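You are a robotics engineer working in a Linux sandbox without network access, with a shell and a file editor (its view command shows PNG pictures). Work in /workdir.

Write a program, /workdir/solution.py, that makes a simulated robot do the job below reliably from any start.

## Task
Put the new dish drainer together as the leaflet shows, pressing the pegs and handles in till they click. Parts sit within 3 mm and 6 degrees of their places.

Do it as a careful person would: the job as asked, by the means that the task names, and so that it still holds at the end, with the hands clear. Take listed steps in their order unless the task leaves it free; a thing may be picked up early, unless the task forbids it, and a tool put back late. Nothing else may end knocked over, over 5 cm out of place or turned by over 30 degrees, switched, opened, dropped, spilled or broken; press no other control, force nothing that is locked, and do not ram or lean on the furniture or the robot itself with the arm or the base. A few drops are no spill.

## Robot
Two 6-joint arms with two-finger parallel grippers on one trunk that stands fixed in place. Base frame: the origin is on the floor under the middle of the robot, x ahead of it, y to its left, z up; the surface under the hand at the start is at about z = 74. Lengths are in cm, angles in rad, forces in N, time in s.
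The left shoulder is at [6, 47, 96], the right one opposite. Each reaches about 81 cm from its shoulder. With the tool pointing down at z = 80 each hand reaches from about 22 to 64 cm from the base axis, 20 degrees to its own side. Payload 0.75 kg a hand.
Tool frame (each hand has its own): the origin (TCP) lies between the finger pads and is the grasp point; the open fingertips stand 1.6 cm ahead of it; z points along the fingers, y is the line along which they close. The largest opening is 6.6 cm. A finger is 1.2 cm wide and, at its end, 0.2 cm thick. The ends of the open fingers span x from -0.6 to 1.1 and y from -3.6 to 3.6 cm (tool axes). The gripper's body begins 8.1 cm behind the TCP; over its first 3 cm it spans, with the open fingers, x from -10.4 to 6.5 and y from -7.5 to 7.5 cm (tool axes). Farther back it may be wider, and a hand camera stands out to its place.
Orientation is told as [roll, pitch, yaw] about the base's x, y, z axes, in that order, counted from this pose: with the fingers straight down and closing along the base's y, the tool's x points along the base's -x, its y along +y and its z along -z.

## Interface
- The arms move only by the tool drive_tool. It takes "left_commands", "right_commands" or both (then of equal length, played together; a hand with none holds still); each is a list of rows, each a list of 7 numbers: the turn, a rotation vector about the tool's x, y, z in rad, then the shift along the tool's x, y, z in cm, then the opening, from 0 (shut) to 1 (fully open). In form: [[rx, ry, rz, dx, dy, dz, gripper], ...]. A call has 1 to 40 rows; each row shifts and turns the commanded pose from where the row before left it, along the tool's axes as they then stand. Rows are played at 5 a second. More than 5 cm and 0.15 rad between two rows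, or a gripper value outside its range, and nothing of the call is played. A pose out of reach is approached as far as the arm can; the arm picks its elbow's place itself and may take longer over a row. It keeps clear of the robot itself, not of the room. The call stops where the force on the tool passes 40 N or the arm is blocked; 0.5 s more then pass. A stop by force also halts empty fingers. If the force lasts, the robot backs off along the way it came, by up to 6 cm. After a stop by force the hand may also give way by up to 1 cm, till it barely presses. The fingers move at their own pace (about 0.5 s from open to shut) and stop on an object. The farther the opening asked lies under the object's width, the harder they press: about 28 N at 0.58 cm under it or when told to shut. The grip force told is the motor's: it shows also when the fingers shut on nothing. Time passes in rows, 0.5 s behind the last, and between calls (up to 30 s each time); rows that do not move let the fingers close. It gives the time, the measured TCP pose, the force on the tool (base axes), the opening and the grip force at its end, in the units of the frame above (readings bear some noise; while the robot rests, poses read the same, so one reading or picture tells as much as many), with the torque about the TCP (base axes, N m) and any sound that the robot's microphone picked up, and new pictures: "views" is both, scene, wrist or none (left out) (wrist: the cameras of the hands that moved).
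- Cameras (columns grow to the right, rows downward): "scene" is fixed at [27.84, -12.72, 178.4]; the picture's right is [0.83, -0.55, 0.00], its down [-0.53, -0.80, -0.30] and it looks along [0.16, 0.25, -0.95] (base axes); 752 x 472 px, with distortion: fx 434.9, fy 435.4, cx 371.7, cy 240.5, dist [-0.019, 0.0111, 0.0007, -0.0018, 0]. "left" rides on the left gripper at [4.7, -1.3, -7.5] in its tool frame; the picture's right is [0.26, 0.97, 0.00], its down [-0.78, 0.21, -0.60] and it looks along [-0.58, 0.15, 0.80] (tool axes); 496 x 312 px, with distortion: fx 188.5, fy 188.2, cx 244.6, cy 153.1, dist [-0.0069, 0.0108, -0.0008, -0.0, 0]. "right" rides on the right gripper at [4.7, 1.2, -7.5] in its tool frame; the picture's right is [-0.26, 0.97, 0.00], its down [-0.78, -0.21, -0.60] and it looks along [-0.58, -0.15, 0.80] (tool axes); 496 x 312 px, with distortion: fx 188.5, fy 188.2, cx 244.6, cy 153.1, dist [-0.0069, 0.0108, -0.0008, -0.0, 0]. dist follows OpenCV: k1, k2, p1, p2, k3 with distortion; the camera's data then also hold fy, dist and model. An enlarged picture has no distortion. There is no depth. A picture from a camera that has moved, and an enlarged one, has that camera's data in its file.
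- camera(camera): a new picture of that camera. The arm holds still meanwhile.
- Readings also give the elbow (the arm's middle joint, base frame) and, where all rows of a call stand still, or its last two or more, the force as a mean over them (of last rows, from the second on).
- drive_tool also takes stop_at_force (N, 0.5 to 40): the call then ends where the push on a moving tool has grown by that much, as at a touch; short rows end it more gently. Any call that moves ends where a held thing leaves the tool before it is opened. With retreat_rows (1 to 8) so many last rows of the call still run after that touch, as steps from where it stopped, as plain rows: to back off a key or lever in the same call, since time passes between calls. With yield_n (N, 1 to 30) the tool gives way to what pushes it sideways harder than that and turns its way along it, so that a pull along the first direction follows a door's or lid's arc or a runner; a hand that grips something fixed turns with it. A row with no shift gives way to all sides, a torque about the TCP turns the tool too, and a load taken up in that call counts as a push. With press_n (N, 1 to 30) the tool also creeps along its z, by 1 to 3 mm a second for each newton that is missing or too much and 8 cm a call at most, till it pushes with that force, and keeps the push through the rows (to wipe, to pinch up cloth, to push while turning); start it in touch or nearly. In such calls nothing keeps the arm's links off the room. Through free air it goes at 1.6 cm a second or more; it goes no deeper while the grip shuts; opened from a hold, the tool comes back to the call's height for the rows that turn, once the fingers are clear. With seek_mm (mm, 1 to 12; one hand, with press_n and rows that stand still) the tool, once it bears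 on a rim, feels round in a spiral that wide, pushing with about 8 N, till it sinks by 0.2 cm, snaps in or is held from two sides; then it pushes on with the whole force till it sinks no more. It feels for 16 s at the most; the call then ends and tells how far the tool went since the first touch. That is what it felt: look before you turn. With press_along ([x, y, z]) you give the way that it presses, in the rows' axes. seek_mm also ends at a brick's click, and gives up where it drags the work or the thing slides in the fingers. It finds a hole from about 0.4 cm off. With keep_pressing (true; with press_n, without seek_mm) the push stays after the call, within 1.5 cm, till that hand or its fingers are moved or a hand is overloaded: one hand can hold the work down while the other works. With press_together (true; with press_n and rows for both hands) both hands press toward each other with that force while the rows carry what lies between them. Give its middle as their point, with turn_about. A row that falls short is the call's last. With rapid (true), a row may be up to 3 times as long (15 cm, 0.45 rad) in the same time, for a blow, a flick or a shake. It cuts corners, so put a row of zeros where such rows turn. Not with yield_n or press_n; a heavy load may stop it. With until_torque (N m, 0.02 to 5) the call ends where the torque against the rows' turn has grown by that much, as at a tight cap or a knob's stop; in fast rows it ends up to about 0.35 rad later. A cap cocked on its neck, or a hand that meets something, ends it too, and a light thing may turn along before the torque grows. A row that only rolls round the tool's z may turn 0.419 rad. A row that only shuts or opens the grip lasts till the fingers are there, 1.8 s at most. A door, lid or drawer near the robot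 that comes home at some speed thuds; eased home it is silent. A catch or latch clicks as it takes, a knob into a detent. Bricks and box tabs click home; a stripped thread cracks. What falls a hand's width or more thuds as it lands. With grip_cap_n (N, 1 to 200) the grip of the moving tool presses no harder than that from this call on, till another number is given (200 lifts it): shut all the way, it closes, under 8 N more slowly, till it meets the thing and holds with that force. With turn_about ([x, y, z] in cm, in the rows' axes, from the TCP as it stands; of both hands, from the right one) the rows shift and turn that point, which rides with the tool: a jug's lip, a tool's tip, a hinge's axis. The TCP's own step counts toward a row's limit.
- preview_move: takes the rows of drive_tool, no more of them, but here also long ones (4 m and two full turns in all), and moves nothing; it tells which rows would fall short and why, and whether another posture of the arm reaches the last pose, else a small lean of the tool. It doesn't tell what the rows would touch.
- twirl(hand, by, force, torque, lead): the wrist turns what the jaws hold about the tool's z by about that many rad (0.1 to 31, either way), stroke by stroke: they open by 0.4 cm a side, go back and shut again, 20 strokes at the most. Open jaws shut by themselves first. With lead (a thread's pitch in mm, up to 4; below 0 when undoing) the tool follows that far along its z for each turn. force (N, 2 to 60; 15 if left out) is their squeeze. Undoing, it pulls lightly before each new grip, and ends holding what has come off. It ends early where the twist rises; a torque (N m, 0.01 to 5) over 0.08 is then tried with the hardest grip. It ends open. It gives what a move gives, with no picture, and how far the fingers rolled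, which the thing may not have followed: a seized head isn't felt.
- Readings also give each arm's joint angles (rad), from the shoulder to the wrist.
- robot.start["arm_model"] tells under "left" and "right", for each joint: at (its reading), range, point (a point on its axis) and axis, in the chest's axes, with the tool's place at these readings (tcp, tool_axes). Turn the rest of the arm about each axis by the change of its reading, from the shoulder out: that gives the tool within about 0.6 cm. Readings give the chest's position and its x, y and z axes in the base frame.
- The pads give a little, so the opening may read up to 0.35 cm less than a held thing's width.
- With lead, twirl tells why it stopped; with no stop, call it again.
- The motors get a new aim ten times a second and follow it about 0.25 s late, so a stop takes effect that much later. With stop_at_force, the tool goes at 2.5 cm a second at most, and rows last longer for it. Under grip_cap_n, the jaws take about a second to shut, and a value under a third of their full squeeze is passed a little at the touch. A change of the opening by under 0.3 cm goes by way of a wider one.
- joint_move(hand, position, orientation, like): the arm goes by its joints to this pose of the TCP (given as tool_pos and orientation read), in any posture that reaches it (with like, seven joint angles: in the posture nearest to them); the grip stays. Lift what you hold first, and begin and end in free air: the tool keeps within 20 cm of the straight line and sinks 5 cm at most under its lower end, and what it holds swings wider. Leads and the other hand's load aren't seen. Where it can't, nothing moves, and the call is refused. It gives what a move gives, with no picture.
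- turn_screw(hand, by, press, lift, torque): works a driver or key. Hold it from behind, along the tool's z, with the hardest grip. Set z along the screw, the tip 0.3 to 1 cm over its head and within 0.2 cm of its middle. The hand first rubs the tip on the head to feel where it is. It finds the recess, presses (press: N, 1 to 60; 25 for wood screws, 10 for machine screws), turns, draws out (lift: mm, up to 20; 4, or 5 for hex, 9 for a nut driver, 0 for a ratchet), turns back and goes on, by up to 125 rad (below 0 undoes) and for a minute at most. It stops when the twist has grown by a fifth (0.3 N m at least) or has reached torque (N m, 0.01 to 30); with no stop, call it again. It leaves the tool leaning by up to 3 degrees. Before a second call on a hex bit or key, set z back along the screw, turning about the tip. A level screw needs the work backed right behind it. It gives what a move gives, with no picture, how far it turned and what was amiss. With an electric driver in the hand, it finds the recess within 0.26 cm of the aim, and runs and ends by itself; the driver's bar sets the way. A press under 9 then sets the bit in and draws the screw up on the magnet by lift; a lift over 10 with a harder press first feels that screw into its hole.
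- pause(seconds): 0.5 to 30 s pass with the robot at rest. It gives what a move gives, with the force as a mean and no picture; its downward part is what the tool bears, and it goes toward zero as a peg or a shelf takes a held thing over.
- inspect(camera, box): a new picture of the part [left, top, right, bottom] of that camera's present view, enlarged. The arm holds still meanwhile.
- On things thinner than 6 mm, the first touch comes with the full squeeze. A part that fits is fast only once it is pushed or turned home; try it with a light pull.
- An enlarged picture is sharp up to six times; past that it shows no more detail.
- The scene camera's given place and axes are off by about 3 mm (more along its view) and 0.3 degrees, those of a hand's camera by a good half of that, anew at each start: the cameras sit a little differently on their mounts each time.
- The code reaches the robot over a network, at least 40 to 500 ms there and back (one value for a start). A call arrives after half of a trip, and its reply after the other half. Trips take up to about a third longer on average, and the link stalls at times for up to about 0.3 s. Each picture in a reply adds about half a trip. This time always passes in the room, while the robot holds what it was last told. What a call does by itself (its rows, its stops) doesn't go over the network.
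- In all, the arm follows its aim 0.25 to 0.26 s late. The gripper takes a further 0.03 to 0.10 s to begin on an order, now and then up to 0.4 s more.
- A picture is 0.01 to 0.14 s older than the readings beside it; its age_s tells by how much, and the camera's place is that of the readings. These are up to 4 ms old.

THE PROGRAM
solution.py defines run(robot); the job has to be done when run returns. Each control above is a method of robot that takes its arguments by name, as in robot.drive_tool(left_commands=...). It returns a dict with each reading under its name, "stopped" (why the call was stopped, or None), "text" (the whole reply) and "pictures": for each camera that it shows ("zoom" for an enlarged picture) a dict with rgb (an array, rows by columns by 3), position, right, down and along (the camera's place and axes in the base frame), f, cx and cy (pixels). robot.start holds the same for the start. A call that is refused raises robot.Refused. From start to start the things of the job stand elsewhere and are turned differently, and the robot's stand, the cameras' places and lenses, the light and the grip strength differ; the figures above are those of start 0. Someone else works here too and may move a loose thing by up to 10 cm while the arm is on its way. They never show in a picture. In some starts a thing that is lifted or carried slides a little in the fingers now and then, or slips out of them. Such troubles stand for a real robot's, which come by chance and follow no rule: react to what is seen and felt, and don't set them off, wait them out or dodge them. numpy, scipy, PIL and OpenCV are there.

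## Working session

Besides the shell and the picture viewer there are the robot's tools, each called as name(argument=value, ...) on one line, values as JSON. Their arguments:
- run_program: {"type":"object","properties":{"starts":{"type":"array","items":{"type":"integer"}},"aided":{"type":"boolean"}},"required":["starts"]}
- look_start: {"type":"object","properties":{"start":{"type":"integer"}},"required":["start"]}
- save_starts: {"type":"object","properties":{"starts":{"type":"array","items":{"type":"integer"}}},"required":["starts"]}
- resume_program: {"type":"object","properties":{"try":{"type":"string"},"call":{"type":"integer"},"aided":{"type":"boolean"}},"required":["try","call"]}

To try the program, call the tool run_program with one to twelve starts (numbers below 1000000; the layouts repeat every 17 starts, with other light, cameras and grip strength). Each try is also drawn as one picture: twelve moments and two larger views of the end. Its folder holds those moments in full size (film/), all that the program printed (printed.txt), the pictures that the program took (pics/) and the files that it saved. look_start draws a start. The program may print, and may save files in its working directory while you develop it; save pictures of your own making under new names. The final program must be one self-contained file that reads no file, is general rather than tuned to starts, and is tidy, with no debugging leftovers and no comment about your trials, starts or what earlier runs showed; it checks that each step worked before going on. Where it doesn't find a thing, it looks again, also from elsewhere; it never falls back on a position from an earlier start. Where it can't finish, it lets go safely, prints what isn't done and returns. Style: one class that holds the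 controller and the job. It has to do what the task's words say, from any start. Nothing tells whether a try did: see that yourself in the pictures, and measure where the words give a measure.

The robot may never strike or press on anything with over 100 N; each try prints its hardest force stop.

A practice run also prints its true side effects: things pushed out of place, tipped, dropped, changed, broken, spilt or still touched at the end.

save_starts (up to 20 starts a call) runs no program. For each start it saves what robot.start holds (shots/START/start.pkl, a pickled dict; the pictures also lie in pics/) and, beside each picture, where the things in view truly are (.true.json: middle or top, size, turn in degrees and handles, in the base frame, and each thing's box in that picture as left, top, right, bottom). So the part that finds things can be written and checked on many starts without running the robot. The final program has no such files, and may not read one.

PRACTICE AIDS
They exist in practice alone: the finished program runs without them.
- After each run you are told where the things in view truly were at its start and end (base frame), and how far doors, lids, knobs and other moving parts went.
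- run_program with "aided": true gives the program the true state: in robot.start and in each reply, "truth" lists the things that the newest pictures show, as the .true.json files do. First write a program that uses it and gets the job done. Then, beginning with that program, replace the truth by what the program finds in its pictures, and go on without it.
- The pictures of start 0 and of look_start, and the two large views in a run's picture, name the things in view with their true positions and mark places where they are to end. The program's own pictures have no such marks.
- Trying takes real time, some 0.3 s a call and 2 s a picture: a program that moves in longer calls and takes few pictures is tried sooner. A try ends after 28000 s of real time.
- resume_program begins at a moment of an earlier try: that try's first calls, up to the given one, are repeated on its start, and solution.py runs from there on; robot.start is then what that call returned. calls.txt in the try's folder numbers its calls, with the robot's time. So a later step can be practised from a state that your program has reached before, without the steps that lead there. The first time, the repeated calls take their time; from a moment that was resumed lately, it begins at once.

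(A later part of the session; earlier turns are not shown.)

```bash
cd /workdir; sed -n 260,500p dev/f_job.py; cat dev/g_dev.py; cat dev/st.py dev/vs.py dev/p1.py; ls runs
```

```text
        self.settle(hand, lifted(P @ G, 3.0), within=0.35)
        self.settle(hand, P @ G)
        at = inverse(self.tool(hand)) @ P
        width = self.set_opening(hand, 0)
        self.note("grip", width, self.state[hand + "_grip_force"])
        if abs(width - GRIP[kind][1]) > 0.4:
            self.set_opening(hand, GRIP[kind][2])
            raise RuntimeError(f"the fingers missed the {kind}")
        at[1, 3] -= carry(at, GRIP[kind][0] * UP)[1]
        part.host, part.at = hand, at
        self.rise(hand, self.tool(hand)[2, 3] + CARRY)
        self.note("lifted", self.state[hand + "_opening"], view=self.wrist_view(hand))

    def insert(self, hand, part, host, at):
        """Sets the held part into its socket, and presses it home there."""
        def target(height, aside=(0, 0)):
            return lifted(self.dishes[host] @ at, height, aside) @ inverse(part.at)

        def offset():
            return step_between(self.dishes[host] @ at, self.place_of(part))

        self.travel(hand, target(CARRY))
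        self.sight(hand, self.group(host), wide=True)
        self.go(hand, target(CARRY), target(2.6), pace=1.5)
        for attempt, aside in enumerate(TRIES):
            self.sight(hand, self.group(host))
            self.settle(hand, target(1.7, aside), part.at[:3, 3], 0.12)
            self.note("over", attempt, offset(), self.truth(part, at))
            self.snapped = False
            self.go(hand, target(0.8, aside), pace=0.3)
            self.note("down", offset(), self.truth(part, at))
            for _ in range(3):
                sunk = self.push(hand, 3.5)
                self.note("touch", offset(), self.truth(part, at))
                if sunk < 0.12:
                    break
            if offset()[2] < 0.85 and self.press_home(hand, part, offset, at):
                self.note("RESULT", part.kind, attempt)
                return
            self.push(hand, 0, 1)
            self.go(hand, lifted(self.tool(hand), 2.2 - offset()[2]), pace=0.6)
        raise RuntimeError(f"the {part.kind} does not go in")

    def press_home(self, hand, part, offset, at):
        clicks = part.kind in ("handle", "peg")
        for force in (7, 10, 13, 16, 19) if clicks else (6, 9):
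            if self.snapped or (not clicks and offset()[2] < 0.2):
                break
            self.push(hand, force)
            self.note("push", force, offset(), self.truth(part, at))
        self.push(hand, 0, 1)
        if clicks:
            return self.snapped
        self.sight(hand, self.group("base"))
        self.note("seated", offset())
        return offset()[2] < 0.55

    def let_go(self, hand, part, host, at):
        self.set_opening(hand, GRIP[part.kind][3])
        part.host, part.at = host, at
        self.rise(hand, TRAVEL_Z)

    def choose(self, hand, part, places, anywhere=True):
        """The cheapest way to take the part to one of these places: its cost, the grasp, and the part's pose there."""
        kind, balls = part.kind, balls_of(self.standing(part))
        poses, styles = GRASPS[kind]

        def costs(T, opening):
            return self.effort(hand, lifted(T @ poses, CARRY)) + crowding(kind, T, opening, balls)

        picks = costs(self.place_of(part), GRIP[kind][2])
        puts = np.array([costs(T, GRIP[kind][3]) for T in places])
        totals = puts + (styles + picks.min(1))[:, None]
        k, style, turn = np.unravel_index(np.argmin(totals), totals.shape)
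        G = poses[style, np.argmin(picks[style])]
        return totals[k, style, turn], G, places[k] @ poses[style, turn] @ inverse(G)

    def fit(self, seat, part):
        """Takes a part to its seat."""
        place = self.dishes["base"] @ seat_pose(seat)
        parts = [part] if part else [p for p in self.parts if p.kind == seat[0] and p.host != "base"]
        (cost, G, place), hand, part = min([(self.choose(hand, p, [place]), hand, p) for hand in SHOULDER for p in parts], key=lambda option: option[0][0])
        self.note("FIT", seat, hand, cost, tilt_of(G @ TOOL_DOWN))
        if cost > 12:
            raise RuntimeError(f"the {part.kind} cannot be taken to its seat")
        at = inverse(self.dishes["base"]) @ place
        self.pick(hand, part, G)
        self.insert(hand, part, "base", at)
        things = self.group("base")
        self.let_go(hand, part, "base", at)
        self.filled.append(seat)
        view = self.sight(hand, things)
        P = self.place_of(part)
        E, score = register(view, [(part.kind, P, 1.15)], (), P, [0.2, 0.2, 0.6, 0.05, 0.05, 0.03])
        self.note("CHECK", part.kind, score, step_between(P, E @ P), self.truth(part, at), view=view)

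    def set_aside(self, cup, course):
        """Stands a cup on free ground, out of the way of the drags to come."""
        drags = [move for move in course if move.path]
        room = np.minimum(self.open_ground - 1.5, MAP_X[:, None] - self.edge)
        for T in [self.dishes[tray] for tray in HOLDERS]:
            room = np.minimum(room, gaps_to(T, (14.5, 11.5), 1.8))
        for T in [self.dishes["base"]] + [T for move in drags for T in move.path]:
            room = np.minimum(room, gaps_to(T, (17, 11.5), 1.65) - 1.5)
        cells = grid(MAP_X, MAP_Y)
        for point in [(T @ move.hold[0])[:2, 3] for move in drags for T in move.path]:
            room = np.minimum(room, np.linalg.norm(cells - point, axis=1).reshape(room.shape) - 9)
        for _, T in self.standing(cup):
            room = np.minimum(room, np.linalg.norm(cells - T[:2, 3], axis=1).reshape(room.shape) - 5)
        options = []
        for hand in SHOULDER:
            far = np.linalg.norm(cells - SHOULDER[hand][:2], axis=1).reshape(room.shape)
            worth = np.minimum(room, 6.5) - 0.02 * np.abs(far - 38) - 9 * ((far > 55) | (far < 26) | (MAP_Y > 54))
            x, y, _ = peaks(worth[None], 1, 0)[0]
            cost, G, place = self.choose(hand, cup, [flat(x, y, TABLE_Z, yaw_of(self.dishes["peg_tray"]))])
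            options.append((cost + 3 * max(0, 4.5 - worth.max()) ** 2, hand, G, place))
        cost, hand, G, place = min(options, key=lambda option: option[0])
        self.note("ASIDE", hand, cost, cup.at[:2, 3], place[:2, 3])
        if cost > 12:
            raise RuntimeError("there is no room to set a cup aside")
        self.pick(hand, cup, G)
        self.travel(hand, lifted(place, CARRY + FLOOR_Z) @ inverse(cup.at))
        self.wrist_view(hand)
        self.go(hand, lifted(place, 1.0) @ inverse(cup.at), pace=1.5)
        for _ in range(6):
            if self.push(hand, 3.5) < 0.1:
                break
        self.push(hand, 0, 1)
        self.note("stood", step_between(place, self.place_of(cup)))
        T = self.place_of(cup)
        self.let_go(hand, cup, None, flat(*T[:2, 3], TABLE_Z, yaw_of(T)))

    def drag(self, hand, hold, path):
        """Slides the base along the path."""
        G, width, _ = hold
        arm = self.arms[hand]
        self.come_over(hand, self.dishes["base"] @ G, self.group("base"), width + 1.35)
        self.settle(hand, lifted(self.dishes["base"] @ G, 2.2), within=0.25)
        self.settle(hand, self.dishes["base"] @ G)
        found = self.set_opening(hand, 0)
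        self.note("hold", found, width, self.state[hand + "_grip_force"])
        if abs(found - width) < 0.45:
            tools = [lifted(T @ G, 0.1) for T in path[1:]]
            self.go(hand, *tools, pace=0.9)
            for _ in range(3):
                miss = step_between(self.tool(hand), tools[-1]) * [1, 1, 0, 0, 0, 1]
                self.note("dragged", miss, self.state[hand + "_opening"], self.truth(None, None))
                if math.hypot(*miss[:2]) + 15 * abs(miss[5]) < 0.6:
                    break
                self.drive(hand, [moved(arm.aim, miss * k / 3) for k in (1, 2, 3, 3, 3)])
            self.push(hand, 0, 1)
            T = self.tool(hand) @ inverse(G)
            self.dishes["base"] = flat(*T[:2, 3], TABLE_Z, yaw_of(T))
        self.set_opening(hand, width + 1.0)
        self.rise(hand, TRAVEL_Z)
        if abs(found - width) >= 0.45:
            raise RuntimeError("the fingers missed the base")

    # ------------------------------------------------------------ planning

    def plan(self):
        """The drags of the base and the seatings that finish the job, in the leaflet's order."""
        loose, trays = [p for p in self.parts if p.host != "base"], [self.dishes[tray] for tray in HOLDERS]
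        cups = [p for p in loose if p.kind == "cup"]
        gaps = np.min([self.open_ground] + [gaps_to(T, (14.5, 11.5), 1.8) for T in trays], axis=0)
        near_cups = np.min([np.full(gaps.shape, 99.0)] + [gaps_to(cup.at, (2.6, 2.6), 0.6) for cup in cups], axis=0)
        lattice = base_lattice(self.dishes["base"], gaps, near_cups, self.edge)
        heights = height_map(balls_of([(p.kind, self.place_of(p)) for p in loose if p.host]), trays)
        margins, reaches = np.where(np.arange(len(lattice.poses)) == lattice.here, 0, 0.7), {}

        def reach(hand, seat):
            if (hand, seat) not in reaches:
                places = lattice.poses @ seat_pose(seat)
                near = (np.linalg.norm(places[:, :2, 3] - SHOULDER[hand][:2], axis=1) < 73) & (places[:, 0, 3] > self.edge + 0.5)
                bases, tools = lattice.poses[near], seat_pose(seat) @ GRASPS[seat[0]][0]
                costs = self.effort(hand, bases[:, None, None] @ lifted(tools, CARRY), margins[near, None, None]) if near.any() else np.zeros((0, *tools.shape[:2]))
                for k in np.ndindex(tools.shape[:2]):
                    able = costs[(..., *k)] < 6
                    costs[(able, *k)] += 3 * bumps(bases[able], tools[k], GRIP[seat[0]][3], heights)
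                reaches[hand, seat] = near, costs
            return reaches[hand, seat]

        def seating(seat, part, done):
            kind, costs = seat[0], np.full(len(lattice.poses), NEVER)
            poses, styles = GRASPS[kind]
            crowd = crowding(kind, seat_pose(seat), GRIP[kind][3], balls_of([(other[0], seat_pose(other)) for other in done]))
            sources = np.array([self.place_of(p) for p in ([part] if part else loose) if p.kind == kind])
            for hand in SHOULDER:
                picks = styles + self.effort(hand, lifted(sources[:, None, None] @ poses, CARRY)).min(2).mean(0)
                if picks.min() < 8:
                    near, puts = reach(hand, seat)
                    costs[near] = np.minimum(costs[near], (puts + crowd + picks[:, None]).min((1, 2)))
            return np.where(costs < 10, costs, NEVER) + lattice.unease

        steps = []
        for kind in dict.fromkeys(seat[0] for seat in SEATS if seat not in self.filled):
            seats = [seat for seat in SEATS if seat[0] == kind and seat not in self.filled]
            parts = [cups, cups[::-1]] if kind == "cup" else [[None] * len(seats)]
            steps.append([list(zip(order, those)) for order in (seats, seats[::-1]) for those in parts])
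        course, total = cheapest_course(lattice, hold_graph(lattice, heights, self.effort), steps, self.filled, seating)
        self.note("PLAN", total, len(lattice.poses), *[(m.hand, m.hold[0][:2, 3], m.hold[2], m.path[-1][:2, 3], math.degrees(yaw_of(m.path[-1]))) if m.path else m.seat[0] + str(SEATS.index(m.seat)) for m in course])
        if not course:
            raise RuntimeError("no place for the base brings its seats within reach")
        return course

    def in_the_way(self, cup, move):
        balls = balls_of([(cup.kind, cup.at)])
        return any(at_cells(gaps_to(T, (17, 11.5), 1.65), cup.at[:2, 3]) < 4.6 or clearance(T @ move.hold[0], FULL_OPENING, balls) < 1.2 for T in move.path)

    def follow(self, course):
        """Does the course up to and with its first drag."""
        for k, move in enumerate(course):
            if not move.path:
                self.fit(move.seat, move.part)
                continue
            for cup in [p for p in self.parts if not p.host]:
                if self.in_the_way(cup, move):
                    self.set_aside(cup, course[k:])
            self.drag(move.hand, move.hold, move.path)
            return

    def run(self):
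        troubles = 0
        while len(self.filled) < len(SEATS) and troubles < 3:
            try:
                self.survey()
                self.follow(self.plan())
            except (RuntimeError, self.robot.Refused) as trouble:
                print(trouble)
                self.note("TROUBLE", str(trouble))
                troubles += 1
                if any(self.held(hand) for hand in SHOULDER):
                    break
        for hand in SHOULDER:
            self.park(hand)


def run(robot):
    DrainerJob(robot).run()
import pickle
np.set_printoptions(precision=2, suppress=True, linewidth=200)
LOG = open("log.txt", "w"); VIEWS = []
def _note(self, *a, view=None, text=False):
    if text:
        odd = [l for l in self.state['text'].split('\n') if not l.startswith(('time', 'left', 'right', 'chest')) and l.strip()]
        if odd: print('   TEXT', ' / '.join(odd)[:300], file=LOG, flush=True)
        return
    def f(x):
        if isinstance(x, np.ndarray) and x.shape == (6,): return "[%.2f %.2f %.2f | %.1f %.1f %.1f]" % (*x[:3], *np.degrees(x[3:]))
        if isinstance(x, float): return "%.2f" % x
        if isinstance(x, tuple): return "(" + " ".join(map(f, x)) + ")"
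        return str(x)
    tag = ""
    if view is not None:
        tag = "#%d" % len(VIEWS); VIEWS.append(1)
        raw = view.rgb.astype(np.uint8)[:, :, ::-1]
        im = cv2.resize(raw, None, fx=2, fy=2, interpolation=cv2.INTER_LINEAR)
        for px, n, way, w in view.drawn:
            for p, nn, aa, b in zip(px, n, way, w):
                q = (p + 0.5) * 2 - 0.5; t = nn[::-1] * [1, -1] * 1.2
                cv2.line(im, tuple(np.rint((q - t) * 8).astype(int)), tuple(np.rint((q + t) * 8).astype(int)), (0, 255, 0) if b > 0.2 and abs(aa) < 1.2 else (255, 0, 255), 1, cv2.LINE_AA, 3)
        cv2.putText(im, tag + " " + str(a[0]), (5, im.shape[0] - 8), 0, 0.8, (0, 255, 255), 2)
        cv2.imwrite("v%03d.jpg" % (len(VIEWS) - 1), im)
    print("%.0f" % self.state["time"], *map(f, a), tag, file=LOG, flush=True)
DrainerJob.note = _note
_mv = make_view
def make_view(p):
    v = _mv(p); v.drawn = []; return v
_reg = register
def register(view, *a, **k):
    n = len(view.fits); out = _reg(view, *a, **k)
    for rows, E in view.fits[n:]:
        if len(rows): view.drawn.append(match_edges(view, rows, E, 2.5))
    return out
KIND = {'drainer base': 'base', 'tall plate hoop': 'tall', 'low plate hoop': 'low', 'cutlery cup': 'cup', 'tumbler peg': 'peg', 'drainer handle': 'handle'}
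def true_things(truth):
    return [(KIND[t['name']], flat(*t['centre'][:2], t['foot_top_z'][0], np.radians(t['yaw'] + (90 if KIND[t['name']] in ('tall', 'low', 'handle') else 0)))) for t in truth if t['name'] in KIND]
def true_survey(job):
    W = true_things(job.robot.camera(camera='scene')['truth'])
    job.dishes['base'] = [T for k, T in W if k == 'base'][0]
    H = [T for k, T in W if k in ('tall', 'low')]; P = [T for k, T in W if k == 'peg']; G = [T for k, T in W if k == 'handle']
    job.dishes['hoop_tray'] = flat(*np.mean([T[:2, 3] for T in H], 0), 74, wrap(yaw_of(H[0]), np.pi))
    job.dishes['peg_tray'] = flat(*np.mean([T[:2, 3] for T in P], 0), 74, wrap(yaw_of(G[0]), np.pi)) @ pose((10.5, 0, 0))
    job.parts = [SimpleNamespace(kind=k, host=t, at=flat(x, y, FLOOR_Z)) for t in HOLDERS for k, x, y in HOLDERS[t]]
    job.parts += [SimpleNamespace(kind='cup', host=None, at=T) for k, T in W if k == 'cup']
def _truth(self, part, seat):
    tr = self.state.get('truth')
    if not tr: return ''
    out = ''
    b = [t for t in tr if t['name'] == 'drainer base']
    if b:
        self._tb = flat(*b[0]['centre'][:2], 74, np.radians(b[0]['yaw']))
    if part is not None:
        S = getattr(self, '_tb', self.dishes['base']) @ seat
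        c = [t for t in tr if KIND.get(t['name']) == part.kind]
        if c:
            t = min(c, key=lambda t: np.linalg.norm(np.array(t['centre'][:2]) - S[:2, 3]))
            out = 'TRUE d %s z %.1f yaw %.0f tilt %s' % (np.array(t['centre'][:2]) - S[:2, 3], t['centre'][2] - t['size'][2] / 2 - 74.4, np.degrees(wrap(np.radians(t['yaw']) - yaw_of(S), np.pi / 2)), t['tilt'])
    if b: out += ' base %s %s' % (b[0]['centre'][:2], b[0]['yaw'])
    return out
DrainerJob.truth = _truth
import re,sys,glob,numpy as np
np.set_printoptions(precision=2,suppress=True,linewidth=200)
H=dict(tall=4.7,low=3.3,cup=4.75,handle=3.25,peg=4.7)
num=r'(-?[\d.]+)'
for f in sorted(sum([glob.glob(a+'/log.txt') for a in sys.argv[1:]],[])):
    print('==',f); cur=None; rows=[]
    def flush():
        if cur and rows:
            e=np.array(rows); print('  ',cur,'n',len(e),'err',e.mean(0),'sd',e.std(0) if len(e)>2 else '')
    for l in open(f):
        m=re.search(r'FIT \((\w+) (\S+) (\S+) \S+\) (\w+) (\S+) (\S+)',l)
        if m: flush(); cur='%-6s %5s %-5s lean %s'%(m[1],m[2],m[4],m[6]); kind=m[1]; rows=[]
        m=re.search(r'over \d+ \[(.*?)\|(.*?)\] TRUE d \[(.*?)\] z (\S+)',l)
        if m:
            p=np.array(m[1].split(),float); r=np.radians(np.array(m[2].split(),float)); d=np.array(m[3].split(),float)
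            c=p+np.cross(r,[0,0,H[kind]]); rows.append(np.r_[d-c[:2],float(m[4])-0.1-p[2]])
    flush()
from sheet import *
d=sys.argv[1]; cols=int(sys.argv[2]); sc=float(sys.argv[3])
ims=[cv2.resize(cv2.imread(f'{d}/v{int(a):03d}.jpg'),None,fx=sc,fy=sc,interpolation=cv2.INTER_AREA) for a in sys.argv[4:]]
cv2.imwrite('/workdir/a.png',sheet(ims,cols))
from util import *
from sheet import sheet
import time
os.chdir('/workdir'); os.makedirs('/tmp/p',exist_ok=True); os.chdir('/tmp/p')
S=load('a_geom.py','b_model.py','c_vision.py','d_arm.py','e_survey.py','e_zplan.py','f_job.py','g_dev.py'); globals().update(S); S['LOG']=sys.stdout
os.chdir('/workdir')
EDGE={12:23,13:23,14:28,15:23,16:23}
def mkjob(L):
    st=pickle.load(open(f'shots/{L}/start.pkl','rb'))
    R=SimpleNamespace(start=st); job=DrainerJob(R)
    if L<12:
        D=pickle.load(open(f'runs/015_start{L+17}/survey.pkl','rb')); job.dishes=dict(D['dishes'])
        for p,T in zip(job.parts[-2:],D['cups']): p.at=T
        v=make_view(D['full']); m=colours(v); job.edge=table_edge(v,m)
        job.open_ground=open_ground(v,m,job.standing()+list(job.dishes.items()),job.edge); return job
    else:
        R.camera=lambda camera:{'truth':json.load(open(f'shots/{L}/pics/000_scene.true.json'))['things']}
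        true_survey(job); job.edge=EDGE[L]; cells=np.zeros((len(MAP_X),len(MAP_Y)),np.uint8); cells[MAP_X>job.edge+42]=1
    job.open_ground=CELL*(cv2.distanceTransform(1-cells,cv2.DIST_L2,5)-cv2.distanceTransform(cells,cv2.DIST_L2,5))
    return job
def pic(job,course):
    k=3; im=cv2.resize(np.where(job.open_ground<0,90,230).astype(np.uint8)[::-1,::-1],None,fx=1.5,fy=1.5,interpolation=0); im=cv2.cvtColor(im,cv2.COLOR_GRAY2BGR)
    def P(p): return np.rint(np.stack([(MAP_Y[-1]-p[...,1])*k,(MAP_X[-1]-p[...,0])*k],-1)).astype(np.int32)
    def box(T,h,c): cv2.polylines(im,[P(carry(T,[(h[0],h[1],0),(-h[0],h[1],0),(-h[0],-h[1],0),(h[0],-h[1],0)]))],True,c,1,cv2.LINE_AA)
    cv2.polylines(im,[P(np.array([[job.edge,-66],[job.edge,70]]))],False,(0,0,0))
    for t in HOLDERS: box(job.dishes[t],(14.5,11.5),(0,150,200))
    for p in job.parts:
        if p.kind=='cup': box(p.at,(2.6,2.6),(0,0,255))
    cols=[(0,0,0),(255,0,0),(0,160,0),(200,0,200),(0,200,200),(0,0,200)]
    def base(T,c): box(T,(17,11.5),c); box(T@flat(9.5,3.7,0),(3,6.5),c)
    base(job.dishes['base'],cols[0]); n=0
    for m in course:
        if m.path:
            n+=1; base(m.path[-1],cols[n%6]); cv2.polylines(im,[P(np.array([(T@m.hold[0])[:3,3] for T in m.path]))],False,cols[n%6],2)
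    return im
if __name__=='__main__':
    ims=[]
    for L in [int(a) for a in sys.argv[1:]] or range(17):
        job=mkjob(L); t0=time.time(); print('L',L,'edge',job.edge,end=' ')
        try: course=job.plan()
        except RuntimeError as e: print(e); course=[]
        print('   %.1fs'%(time.time()-t0)); im=pic(job,course); cv2.putText(im,str(L),(5,20),0,0.7,(0,0,255),2); ims.append(im)
    cv2.imwrite('a.png',sheet(ims,4))
002_start7
003_start1
004_start6
005_start7
006_start16
007_start16
008_start7
009_start1
009_start13
009_start6
009_start9
010_start9
011_start9
012_start9
013_start9
014_start12
015_start17
015_start18
015_start19
015_start20
015_start21
015_start22
015_start23
015_start24
015_start25
015_start26
015_start27
015_start28
016_start0
016_start13
016_start2
016_start4
016_start5
016_start9
```

```bash
cd /workdir; grep -v -e settle -e '^   TEXT' runs/016_start13/log.txt | cut -c1-170 | head -230 | grep -v -e ' held ' -e ' hand ' | head -130
```

```text
10 survey base 0.65 [42.17 -4.68] -94.21 
10 survey hoop_tray 0.69 [47.32 26.09] -0.65 
10 survey peg_tray 0.67 [ 46.76 -37.8 ] 5.20 
10 survey cup 0.65 0.61 [ 55.52 -33.55  74.4 ] 14.44 
10 survey cup 0.65 0.56 [ 43.39 -38.08  74.4 ] 66.11 
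10 surveyed #0
10 PLAN 6.93 3818 (right [ 3.35 -8.88] 0 [39.67  1.57] -4.21) tall0 tall1 tall2 low5 low4 low3 (right [-3.85 -8.88] 0 [40.92 -5.93] -56.71) cup7 cup6 handle8 handle9 peg1
49 hold 5.23 5.25 30.10 
64 dragged [-0.10 0.21 0.00 | -0.0 -0.0 1.3] 5.23  base [40.3, 1.6] -6.0 
76 survey base 0.66 [40.33  1.57] -6.15 
76 survey hoop_tray 0.69 [47.32 26.09] -0.64 
76 survey peg_tray 0.67 [ 46.76 -37.81] 5.23 
76 survey cup 0.65 0.61 [ 55.52 -33.56  74.4 ] 14.43 
76 survey cup 0.60 0.55 [ 43.4 -38.1  74.4] 66.07 
76 surveyed #3
76 PLAN 4.88 3960 tall0 tall1 tall2 low5 low4 low3 (right [-3.85 -8.88] 0 [39.08 -5.93] -66.15) cup7 cup6 handle8 handle9 peg10 peg11 peg12 peg13 
76 FIT (tall -11.80 4.20 1.57) left 0.00 0.00 
103 part 0.84 [-0.04 -0.09 0.00 | -0.6 0.1 0.1] 
109 grip 0.67 30.00 
112 lifted 0.67 #6
128 over 0 [-0.01 0.00 1.73 | 0.0 -0.2 0.2] TRUE d [-0.1  -0.01] z 1.9 yaw 0 tilt 1 base [40.3, 1.6] -6.0 
130 down [-0.01 -0.15 0.94 | -0.3 -0.0 -0.2] TRUE d [-0.1  -0.11] z 1.1 yaw 0 tilt 0 base [40.3, 1.6] -6.0 
132 touch [-0.10 0.04 0.63 | 0.0 0.1 -0.1] TRUE d [-0.1  -0.01] z 0.8 yaw 0 tilt 1 base [40.3, 1.6] -6.0 
133 touch [-0.19 0.10 0.35 | 0.2 0.2 -0.2] TRUE d [-0.1   0.09] z 0.5 yaw 0 tilt 1 base [40.3, 1.6] -6.0 
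135 touch [-0.27 0.21 0.01 | 0.5 0.2 -0.2] TRUE d [-0.2   0.09] z 0.2 yaw 0 tilt 2 base [40.3, 1.6] -6.0 
136 seated [-0.14 -0.00 -0.01 | -0.4 -0.9 -0.5] 
136 RESULT tall 0 
140 CHECK tall 0.88 [-0.08 0.05 0.08 | -0.0 0.7 -0.2] TRUE d [-0.    0.09] z 0.1 yaw 0 tilt 0 base [40.3, 1.6] -6.0 #11
140 FIT (tall -8.90 4.20 1.57) left 0.00 0.00 
146 part 0.86 [-0.02 -0.09 0.00 | -0.6 0.1 -0.1] 
154 grip 0.65 30.60 
157 lifted 0.65 #14
169 over 0 [0.11 0.02 1.58 | -0.1 -0.2 -0.3] TRUE d [0.11 0.09] z 1.8 yaw 0 tilt 0 base [40.3, 1.6] -6.0 
171 down [-0.03 -0.09 0.89 | 0.0 -0.2 0.1] TRUE d [-0.09 -0.01] z 1.1 yaw 0 tilt 0 base [40.3, 1.6] -6.0 
173 touch [-0.12 -0.01 0.79 | 0.1 -0.1 0.1] TRUE d [-0.09  0.09] z 1.0 yaw 0 tilt 1 base [40.3, 1.6] -6.0 
174 push 6 [-0.42 0.23 0.16 | 0.7 0.2 -0.1] TRUE d [-0.19  0.19] z 0.4 yaw 0 tilt 2 base [40.3, 1.6] -6.0 
176 seated [-0.06 0.15 0.22 | 0.5 -2.2 -0.1] 
176 RESULT tall 0 
179 CHECK tall 0.91 [0.04 -0.03 0.05 | 0.1 -0.4 -0.2] TRUE d [ 0.01 -0.01] z 0.1 yaw 0 tilt 0 base [40.3, 1.6] -6.0 #19
179 FIT (tall -6.00 4.20 1.57) left 0.13 0.20 
187 part 0.88 [-0.02 -0.08 0.00 | -0.6 0.2 -0.0] 
195 grip 0.63 30.90 
198 lifted 0.63 #22
210 over 0 [-0.02 0.03 1.69 | 0.1 0.0 0.2] TRUE d [-0.07  0.1 ] z 1.8 yaw 0 tilt 0 base [40.3, 1.6] -6.0 
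212 down [0.06 -0.09 0.94 | -0.2 -0.1 0.1] TRUE d [ 0.03 -0.  ] z 1.1 yaw 0 tilt 0 base [40.3, 1.6] -6.0 
214 touch [-0.12 0.13 0.53 | 0.1 0.1 0.1] TRUE d [-0.07  0.1 ] z 0.7 yaw 0 tilt 1 base [40.3, 1.6] -6.0 
215 touch [-0.35 0.31 0.14 | 0.6 0.0 0.1] TRUE d [-0.17  0.2 ] z 0.3 yaw 0 tilt 3 base [40.3, 1.6] -6.0 
217 touch [-0.45 0.35 -0.01 | 0.9 -0.1 0.0] TRUE d [-0.27  0.2 ] z 0.1 yaw 0 tilt 3 base [40.3, 1.6] -6.0 
218 seated [-0.01 0.24 0.07 | 0.2 -3.1 0.0] 
218 RESULT tall 0 
222 CHECK tall 0.90 [0.02 -0.03 0.04 | -0.8 -0.2 -0.4] TRUE d [0.03 0.1 ] z 0.1 yaw 0 tilt 0 base [40.3, 1.6] -6.0 #27
222 FIT (low 2.70 4.20 1.57) left 0.12 0.20 
230 part 0.84 [-0.02 -0.07 -0.00 | -0.6 -0.1 0.0] 
236 grip 0.67 30.10 
238 lifted 0.67 #30
253 over 0 [0.07 -0.05 1.56 | -0.0 0.0 0.2] TRUE d [-0.02  0.21] z 1.9 yaw 0 tilt 1 base [40.3, 1.6] -6.0 
255 down [-0.01 -0.02 0.89 | -0.1 -0.1 -0.2] TRUE d [-0.12  0.21] z 1.2 yaw 0 tilt 1 base [40.3, 1.6] -6.0 
256 touch [0.02 0.03 0.84 | 0.1 -0.2 -0.0] TRUE d [-0.12  0.31] z 1.1 yaw 0 tilt 1 base [40.3, 1.6] -6.0 
258 push 6 [-0.37 -0.12 0.44 | 0.5 -0.2 -0.6] TRUE d [-0.22  0.31] z 0.8 yaw 0 tilt 7 base [40.3, 1.6] -6.0 
260 push 9 [-0.46 -0.18 0.36 | 0.8 -0.2 -0.4] TRUE d [-0.32  0.31] z 0.8 yaw 0 tilt 9 base [40.3, 1.6] -6.0 
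261 seated [0.06 0.22 0.73 | 4.6 -5.0 -0.7] 
267 over 1 [0.06 -0.06 1.73 | -0.0 -0.1 -0.1] TRUE d [-0.12  0.01] z 2.0 yaw 0 tilt 2 base [40.3, 1.6] -6.0 
269 down [0.04 0.02 0.81 | 0.2 0.0 -0.0] TRUE d [-0.12  0.11] z 1.1 yaw 0 tilt 2 base [40.3, 1.6] -6.0 
271 touch [-0.10 0.09 0.70 | 0.6 0.0 -0.2] TRUE d [-0.12  0.01] z 1.0 yaw 0 tilt 3 base [40.2, 1.7] -6.0 
272 push 6 [-0.28 0.01 0.59 | 0.9 -0.0 -0.3] TRUE d [-0.12 -0.09] z 0.8 yaw 0 tilt 4 base [40.2, 1.7] -6.0 
274 push 9 [-0.54 0.53 -0.27 | 2.3 0.4 -0.6] TRUE d [-0.22  0.01] z 0.1 yaw 0 tilt 5 base [40.1, 1.9] -6.0 
275 seated [0.08 0.28 0.05 | 2.5 -4.9 0.3] 
275 RESULT low 1 
279 CHECK low 0.85 [-0.06 0.00 -0.16 | -0.4 1.0 -0.1] TRUE d [0.08 0.01] z 0.1 yaw 0 tilt 0 base [40.1, 1.9] -6.0 #37
279 FIT (low -0.20 4.20 1.57) left 0.01 0.00 
287 part 0.88 [-0.01 -0.01 -0.00 | -0.1 -0.1 0.1] 
293 grip 0.68 30.40 
296 lifted 0.68 #40
310 over 0 [0.06 -0.01 1.63 | 0.2 -0.2 -0.0] TRUE d [0.16 0.  ] z 1.8 yaw 0 tilt 0 base [40.1, 1.9] -6.0 
312 down [-0.04 -0.08 0.99 | -0.3 -0.0 0.1] TRUE d [0.06 0.  ] z 1.2 yaw 0 tilt 1 base [40.1, 1.9] -6.0 
313 touch [-0.32 0.12 0.51 | 0.2 0.3 -0.1] TRUE d [-0.04  0.1 ] z 0.8 yaw 0 tilt 2 base [40.1, 1.9] -6.0 
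315 touch [-0.38 0.13 0.26 | 0.3 0.4 -0.1] TRUE d [-0.14  0.1 ] z 0.4 yaw 0 tilt 3 base [40.1, 1.9] -6.0 
317 touch [-0.58 0.09 -0.06 | 0.4 0.5 -0.3] TRUE d [-0.24  0.1 ] z 0.1 yaw 0 tilt 5 base [40.1, 1.9] -6.0 
318 seated [-0.19 0.04 -0.01 | -0.8 -3.1 -0.3] 
318 RESULT low 0 
322 CHECK low 0.91 [0.11 -0.03 0.14 | -0.2 -0.9 -0.2] TRUE d [0.06 0.  ] z 0.1 yaw 0 tilt 0 base [40.1, 1.9] -6.0 #45
322 FIT (low -3.10 4.20 1.57) left 0.45 0.12 
328 part 0.79 [-0.02 -0.06 0.00 | -0.5 0.0 0.0] 
334 grip 0.69 29.80 
337 lifted 0.69 #48
351 over 0 [0.05 -0.04 1.69 | -0.0 -0.1 0.2] TRUE d [ 0.04 -0.  ] z 1.9 yaw 0 tilt 1 base [40.1, 1.9] -6.0 
353 down [-0.03 0.05 0.83 | 0.1 -0.0 0.3] TRUE d [0.04 0.1 ] z 1.0 yaw 0 tilt 1 base [40.1, 1.9] -6.0 
355 touch [-0.19 0.09 0.43 | 0.3 0.0 0.2] TRUE d [-0.16 -0.  ] z 0.6 yaw 0 tilt 2 base [40.1, 2.0] -6.0 
356 touch [-0.28 0.16 -0.02 | 0.5 0.2 0.1] TRUE d [-0.16 -0.  ] z 0.1 yaw 0 tilt 2 base [40.1, 2.0] -6.0 
358 touch [-0.32 0.22 -0.11 | 0.5 0.2 0.1] TRUE d [-0.16 -0.  ] z 0.1 yaw 0 tilt 3 base [40.1, 2.0] -6.0 
359 seated [-0.06 -0.08 -0.04 | -0.7 -0.6 0.2] 
359 RESULT low 0 
363 CHECK low 0.79 [-0.08 0.09 0.16 | 0.3 0.8 0.0] TRUE d [ 0.04 -0.  ] z 0.1 yaw 0 tilt 0 base [40.1, 2.0] -6.0 #53
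386 hold 5.23 5.25 29.80 
396 dragged [0.16 0.35 0.00 | 0.0 -0.0 -1.0] 5.23  base [38.6, -5.5] -64.0 
398 dragged [0.12 0.03 0.00 | 0.0 -0.0 0.1] 5.23  base [38.6, -5.4] -66.0 
410 survey base 0.68 [38.75 -5.42] -65.70 
410 survey hoop_tray 0.41 [47.4  26.24] -0.83 
410 survey peg_tray 0.67 [ 46.76 -37.82] 5.25 
410 survey cup 0.65 0.61 [ 55.52 -33.56  74.4 ] 14.42 
410 survey cup 0.60 0.55 [ 43.4 -38.1  74.4] 66.08 
410 surveyed #56
410 PLAN 1.24 4108 cup7 cup6 handle8 handle9 peg10 peg11 peg12 peg13 
410 FIT (cup 9.50 7.20 0) right 0.12 0.20 
433 TROUBLE the cup is not where it was 
439 survey base 0.68 [38.75 -5.43] -65.70 
439 survey hoop_tray 0.41 [47.4  26.24] 179.17 
439 survey peg_tray 0.70 [ 46.77 -37.8 ] 5.29 
439 survey cup 0.61 0.54 [ 43.4 -38.1  74.4] 65.99 
439 survey cup 0.57 0.63 [ 50.79 -30.15  74.4 ] 14.39 
439 surveyed #58
439 PLAN 1.24 4090 cup6 cup7 handle8 handle9 peg10 peg11 peg12 peg13 
439 FIT (cup 9.50 0.20 0) right 0.00 0.00 
467 grip 5.11 30.20 
470 lifted 5.11 #61
488 over 0 [-0.03 -0.12 1.46 | -0.2 0.1 -0.2] TRUE d [0.15 0.1 ] z 1.6 yaw 1 tilt 1 base [38.6, -5.4] -66.0 
489 down [0.05 -0.05 1.06 | 0.1 -0.2 -0.1] TRUE d [0.25 0.2 ] z 1.2 yaw 1 tilt 2 base [38.6, -5.4] -66.0 
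491 touch [0.08 -0.05 1.03 | 0.1 -0.3 -0.1] TRUE d [0.25 0.2 ] z 1.2 yaw 1 tilt 2 base [38.6, -5.4] -66.0 
498 over 1 [0.03 0.03 1.73 | 0.1 -0.3 -0.1] TRUE d [0.15 0.2 ] z 1.9 yaw 1 tilt 2 base [38.6, -5.4] -66.0 
500 down [0.10 0.09 1.12 | 0.5 -0.2 0.3] TRUE d [0.25 0.3 ] z 1.2 yaw 2 tilt 2 base [38.6, -5.4] -66.0 
502 touch [0.10 0.08 1.12 | 0.5 -0.2 0.3] TRUE d [0.25 0.3 ] z 1.2 yaw 1 tilt 2 base [38.6, -5.4] -66.0 
507 over 2 [0.18 0.04 1.61 | -0.0 0.1 -0.1] TRUE d [0.35 0.2 ] z 1.8 yaw 1 tilt 2 base [38.6, -5.4] -66.0 
509 down [0.20 0.03 1.07 | 0.3 -0.2 0.2] TRUE d [0.35 0.2 ] z 1.2 yaw 1 tilt 2 base [38.6, -5.4] -66.0 
511 touch [0.24 0.08 1.03 | 0.4 -0.3 0.1] TRUE d [0.35 0.2 ] z 1.2 yaw 1 tilt 2 base [38.6, -5.4] -66.0 
518 over 3 [-0.09 0.05 1.78 | -0.2 0.1 -0.2] TRUE d [-0.05  0.2 ] z 1.9 yaw 1 tilt 1 base [38.7, -5.4] -66.0 
520 down [0.02 0.25 1.08 | 0.4 -0.1 0.3] TRUE d [0.05 0.4 ] z 1.2 yaw 1 tilt 2 base [38.7, -5.4] -66.0 
522 touch [0.05 0.26 1.07 | 0.4 -0.2 0.3] TRUE d [0.05 0.4 ] z 1.2 yaw 2 tilt 2 base [38.7, -5.4] -66.0 
533 over 4 [-0.09 -0.25 1.69 | -0.3 0.2 -0.2] TRUE d [-0.05 -0.  ] z 1.8 yaw 1 tilt 1 base [38.7, -5.4] -66.0 
535 down [0.12 -0.22 1.11 | 0.3 0.1 -0.1] TRUE d [ 0.15 -0.  ] z 1.2 yaw 1 tilt 2 base [38.7, -5.4] -66.0 
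537 touch [0.13 -0.22 1.09 | 0.3 0.1 -0.1] TRUE d [ 0.15 -0.  ] z 1.2 yaw 1 tilt 2 base [38.7, -5.4] -66.0 
```

```bash
cd /workdir; grep -h RESULT runs/016*/log.txt | awk '{print $3,$4}' | sort | uniq -c; grep -h TEXT runs/016*/log.txt | cut -c1-140 | sed 's/[0-9.-]\+/N/g' | sort | uniq -c | sort -rn | head; cat runs/016_start13/printed.txt | head; ls runs/016_start13 | head -20
```

```text
      3 cup 0
      1 cup 3
      1 cup 8
      3 handle 0
      1 handle 10
      9 low 0
      4 low 1
      6 peg 0
      1 peg 1
      1 peg 3
     11 tall 0
      2 tall 1
      1 tall 3
      1 tall 4
the cup is not where it was
calls.txt
film
film.png
log.txt
pics
printed.txt
solution.py
v000.jpg
v001.jpg
v002.jpg
v003.jpg
v004.jpg
v005.jpg
v006.jpg
v007.jpg
v008.jpg
v009.jpg
v010.jpg
v011.jpg
v012.jpg
```

```bash
cd /workdir; grep -v -e settle -e '^   TEXT' runs/016_start13/log.txt | cut -c1-150 | grep -v -e ' held ' -e ' hand ' | sed -n '131,260p' | sed 's/ base .*//'; grep -i -B2 -A3 snap runs/016_start13/calls.txt | cut -c1-200 | head -20
```

```text
542 over 5 [0.08 0.20 1.78 | 0.1 0.0 0.2] TRUE d [0.15 0.4 ] z 1.9 yaw 1 tilt 2
544 down [0.36 0.15 1.08 | 0.1 -0.3 0.1] TRUE d [0.45 0.3 ] z 1.2 yaw 1 tilt 2
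545 touch [0.40 0.16 1.07 | 0.1 -0.4 0.1] TRUE d [0.45 0.3 ] z 1.2 yaw 1 tilt 2
552 over 6 [-0.15 -0.19 1.59 | 0.1 0.0 0.1] TRUE d [-0.05 -0.  ] z 1.8 yaw 1 tilt 2
554 down [-0.00 -0.20 1.09 | -0.1 -0.2 -0.1] TRUE d [ 0.05 -0.  ] z 1.2 yaw 1 tilt 2
556 touch [0.04 -0.17 1.05 | -0.0 -0.4 -0.1] TRUE d [ 0.05 -0.  ] z 1.2 yaw 1 tilt 2
561 over 7 [0.28 0.16 1.89 | 0.1 -0.0 -0.1] TRUE d [0.35 0.3 ] z 2.0 yaw 1 tilt 2
563 down [0.50 0.16 1.09 | -0.1 -0.6 0.2] TRUE d [0.55 0.3 ] z 1.2 yaw 1 tilt 2
565 touch [0.51 0.17 1.05 | -0.3 -0.7 0.4] TRUE d [0.55 0.4 ] z 1.2 yaw 2 tilt 2
576 over 8 [-0.50 -0.12 1.68 | 0.1 0.2 -0.3] TRUE d [-0.35 -0.  ] z 1.8 yaw 1 tilt 1
578 down [-0.10 -0.12 1.03 | -0.1 -0.4 0.2] TRUE d [-0.05  0.1 ] z 1.2 yaw 1 tilt 2
579 touch [-0.27 -0.37 0.59 | -0.4 -0.0 -0.2] TRUE d [-0.05 -0.1 ] z 0.8 yaw 1 tilt 1
581 touch [-0.32 -0.40 0.34 | -0.4 -0.0 -0.4] TRUE d [-0.05 -0.1 ] z 0.5 yaw 1 tilt 1
583 touch [-0.37 -0.45 0.12 | -0.4 0.1 -0.7] TRUE d [-0.05 -0.  ] z 0.2 yaw 0 tilt 1
584 seated [-0.16 -0.30 0.09 | -0.5 0.1 -0.5] 
584 RESULT cup 8 
588 CHECK cup 0.88 [-0.01 -0.07 -0.12 | -0.6 0.5 -0.0] TRUE d [0.05 0.1 ] z 0.0 yaw 0 tilt 0
588 FIT (cup 9.50 7.20 0) right 0.12 0.20 
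600 grip 5.10 30.20 
602 lifted 5.10 #77
613 over 0 [0.10 -0.01 1.76 | -0.1 -0.3 0.1] TRUE d [ 0.06 -0.05] z 1.9 yaw 0 tilt 2
615 down [-0.05 0.06 0.86 | 0.1 0.4 -0.2] TRUE d [-0.04  0.05] z 1.0 yaw 0 tilt 1
617 touch [-0.26 -0.12 0.39 | -0.0 1.1 -0.2] TRUE d [-0.14 -0.15] z 0.5 yaw 0 tilt 1
618 touch [-0.44 -0.32 -0.02 | -0.2 1.8 -0.7] TRUE d [0.06 0.03] z 0.1 yaw 0 tilt 1
620 touch [-0.44 -0.33 -0.03 | -0.2 1.8 -0.7] TRUE d [0.06 0.03] z 0.1 yaw 0 tilt 1
621 seated [-0.06 0.00 0.13 | -0.8 1.3 0.3] 
621 RESULT cup 0 
625 CHECK cup 0.72 [-0.06 0.08 -0.04 | 0.2 0.3 -0.7] TRUE d [-0.04  0.03] z 0.0 yaw 0 tilt 0
625 FIT (handle -15.20 0 1.57) right 0.54 0.36 
632 part 0.83 [-0.00 0.02 0.00 | 0.3 -0.1 0.1] 
638 grip 0.83 29.70 
640 lifted 0.83 #85
655 over 0 [0.03 -0.04 1.47 | -0.1 -0.1 -0.1] TRUE d [ 0.24 -0.09] z 1.6 yaw 0 tilt 1
656 down [-0.01 0.03 0.96 | 0.3 0.0 -0.0] TRUE d [ 0.14 -0.09] z 1.1 yaw 0 tilt 1
658 touch [-0.44 -0.41 0.10 | -0.8 0.6 0.3] TRUE d [0.08 0.01] z 0.2 yaw 0 tilt 1
   heard: snap
660 touch [-0.58 -0.46 -0.15 | -1.0 0.7 0.6] TRUE d [0.08 0.01] z 0.0 yaw 0 tilt 0
662 touch [-0.59 -0.47 -0.16 | -1.0 0.7 0.6] TRUE d [-0.02  0.01] z 0.0 yaw 0 tilt 0
663 RESULT handle 0 
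666 CHECK handle 0.85 [-0.02 0.00 -0.05 | -0.1 -0.3 0.2] TRUE d [-0.02  0.01] z 0.0 yaw 0 tilt 0
666 FIT (handle 15.20 0 1.57) right 0.25 0.12 
673 part 0.87 [0.00 -0.01 0.00 | -0.2 0.0 0.1] 
683 grip 0.87 30.30 
686 lifted 0.87 #92
696 over 0 [0.05 0.01 1.78 | -0.2 -0.1 -0.1] TRUE d [0.12 0.09] z 1.9 yaw 0 tilt 1
698 down [0.16 -0.03 1.06 | -0.1 -0.2 0.0] TRUE d [ 0.22 -0.01] z 1.1 yaw 0 tilt 1
700 touch [-0.04 -0.08 0.72 | -0.3 0.1 0.3] TRUE d [ 0.02 -0.01] z 0.8 yaw 0 tilt 1
702 touch [-0.11 -0.13 0.38 | -0.4 0.2 0.3] TRUE d [-0.08 -0.01] z 0.5 yaw 0 tilt 1
704 touch [-0.16 -0.14 0.13 | -0.4 0.3 0.2] TRUE d [-0.08 -0.01] z 0.2 yaw 0 tilt 1
   heard: snap
705 push 7 [-0.30 -0.26 -0.07 | -0.5 0.4 0.3] TRUE d [-0.08 -0.11] z 0.0 yaw 0 tilt 0
707 RESULT handle 0 
710 CHECK handle 0.76 [-0.01 -0.14 0.87 | -1.2 -0.3 0.0] TRUE d [-0.08 -0.01] z 0.0 yaw 0 tilt 0
710 FIT (peg -10.80 -7.20 0) right 0.00 0.00 
717 part 0.85 [-0.02 -0.02 0.00 | -0.1 0.8 -0.0] 
723 grip 1.14 29.90 
725 lifted 1.14 #99
745 over 0 [0.04 -0.07 1.53 | -0.4 -0.1 0.0] TRUE d [ 0.27 -0.14] z 1.6 yaw -1 tilt 1
747 down [-0.00 0.13 1.01 | 0.0 -0.0 0.2] TRUE d [0.27 0.06] z 1.1 yaw 0 tilt 1
749 touch [-0.00 0.09 0.74 | -0.0 -0.2 0.4] TRUE d [ 0.17 -0.04] z 0.8 yaw 1 tilt 2
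750 touch [-0.03 0.01 0.59 | -0.3 -0.3 0.5] TRUE d [ 0.17 -0.04] z 0.7 yaw 1 tilt 2
752 touch [-0.01 0.02 0.55 | -0.2 -0.4 0.5] TRUE d [ 0.17 -0.04] z 0.6 yaw 1 tilt 2
754 push 7 [0.03 0.00 0.32 | -0.2 -0.4 0.7] TRUE d [ 0.17 -0.04] z 0.4 yaw 1 tilt 2
   heard: snap
756 push 10 [0.01 -0.05 -0.03 | -0.5 -0.6 0.9] TRUE d [ 0.17 -0.04] z 0.1 yaw 1 tilt 2
757 RESULT peg 0 
760 CHECK peg 0.89 [0.02 0.04 0.21 | 0.9 0.9 -0.0] TRUE d [ 0.17 -0.04] z 0.1 yaw 1 tilt 1
760 FIT (peg -3.60 -7.20 0) right 0.00 0.00 
772 part 0.78 [-0.02 -0.01 0.00 | -0.2 0.9 0.0] 
782 grip 1.16 29.80 
784 lifted 1.16 #106
798 over 0 [-0.02 -0.06 1.63 | -0.1 -0.1 0.1] TRUE d [0.04 0.14] z 1.8 yaw 0 tilt 1
800 down [0.08 0.03 0.98 | 0.0 -0.0 0.1] TRUE d [0.14 0.14] z 1.1 yaw 0 tilt 1
801 touch [0.02 -0.04 0.80 | 0.0 -0.0 0.2] TRUE d [0.04 0.14] z 1.0 yaw 0 tilt 1
803 touch [0.02 -0.05 0.76 | 0.0 -0.0 0.2] TRUE d [0.04 0.14] z 0.9 yaw 0 tilt 1
805 push 7 [-0.02 -0.16 0.49 | -0.0 -0.0 0.2] TRUE d [0.04 0.04] z 0.7 yaw 0 tilt 0
807 push 10 [-0.01 -0.42 0.08 | -0.3 0.1 0.1] TRUE d [ 0.04 -0.06] z 0.2 yaw -1 tilt 2
   heard: snap
808 push 13 [0.01 -0.49 -0.09 | -0.3 0.1 0.1] TRUE d [ 0.04 -0.16] z 0.1 yaw -2 tilt 2
810 RESULT peg 0 
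813 CHECK peg 0.69 [-0.02 -0.02 -0.06 | 0.6 0.2 -0.0] TRUE d [ 0.04 -0.16] z 0.1 yaw -2 tilt 2
813 FIT (peg 3.60 -7.20 0) right 0.00 0.00 
819 part 0.83 [-0.02 -0.00 0.00 | -0.0 1.1 0.0] 
827 grip 1.16 29.90 
830 lifted 1.16 #113
843 over 0 [0.04 -0.04 1.64 | 0.1 0.0 -0.1] TRUE d [ 0.01 -0.08] z 1.5 yaw 0 tilt 1
845 down [0.06 -0.01 1.02 | 0.1 -0.1 0.1] TRUE d [-0.09 -0.08] z 0.9 yaw 0 tilt 1
846 touch [0.03 0.01 0.93 | 0.2 -0.1 0.1] TRUE d [-0.09 -0.08] z 0.8 yaw 0 tilt 1
852 over 1 [-0.02 0.04 1.66 | -0.1 -0.1 -0.1] TRUE d [0.01 0.12] z 1.5 yaw 0 tilt 1
854 down [-0.03 -0.00 1.00 | 0.4 0.1 0.2] TRUE d [0.01 0.02] z 0.8 yaw 0 tilt 0
855 touch [-0.07 -0.03 0.85 | 0.4 0.2 0.3] TRUE d [0.01 0.02] z 0.7 yaw 0 tilt 1
857 touch [-0.05 -0.04 0.80 | 0.4 0.1 0.4] TRUE d [0.01 0.02] z 0.6 yaw 0 tilt 1
859 push 7 [-0.06 -0.04 0.75 | 0.5 0.2 0.4] TRUE d [-0.09 -0.08] z 0.6 yaw 0 tilt 1
   heard: snap
861 push 10 [-0.13 -0.27 0.28 | -0.0 0.5 0.6] TRUE d [-0.09 -0.18] z 0.1 yaw 0 tilt 2
862 RESULT peg 1 
866 CHECK peg 0.76 [-0.03 0.04 0.01 | 2.9 0.5 -0.0] TRUE d [-0.09 -0.18] z 0.1 yaw 0 tilt 2
866 FIT (peg 10.80 -7.20 0) right 0.00 0.00 
872 part 0.85 [-0.01 0.01 0.00 | 0.1 0.1 -0.0] 
878 grip 1.18 29.70 
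880 lifted 1.18 #121
892 over 0 [0.04 -0.11 1.67 | 0.0 -0.2 -0.1] TRUE d [ 0.08 -0.11] z 1.5 yaw 0 tilt 0
894 down [-0.01 -0.13 0.85 | -0.3 0.1 0.2] TRUE d [-0.02 -0.11] z 0.7 yaw 0 tilt 1
895 touch [-0.03 -0.15 0.80 | -0.6 -0.0 0.2] TRUE d [-0.02 -0.11] z 0.6 yaw 0 tilt 1
897 push 7 [-0.07 -0.20 0.74 | -0.8 -0.0 0.2] TRUE d [-0.02 -0.11] z 0.6 yaw 0 tilt 1
899 push 10 [-0.13 -0.30 0.48 | -1.1 0.1 0.0] TRUE d [-0.12 -0.11] z 0.3 yaw 0 tilt 1
   heard: snap
901 push 13 [-0.12 -0.34 0.22 | -1.2 0.2 0.0] TRUE d [-0.12 -0.11] z 0.1 yaw 0 tilt 2
902 RESULT peg 0 
905 CHECK peg 0.79 [-0.04 -0.05 -0.34 | 2.4 0.2 -0.0] TRUE d [-0.12 -0.01] z 0.1 yaw 0 tilt 2
```

```bash
cd /workdir; grep -l -e seek_mm -e press_n runs/*/solution.py; grep -h -i -e seek -e 'felt' -e 'spiral' runs/*/calls.txt runs/*/log.txt runs/*/printed.txt 2>/dev/null | cut -c1-260 | head -20
```

```text
runs/013_start9/solution.py
```

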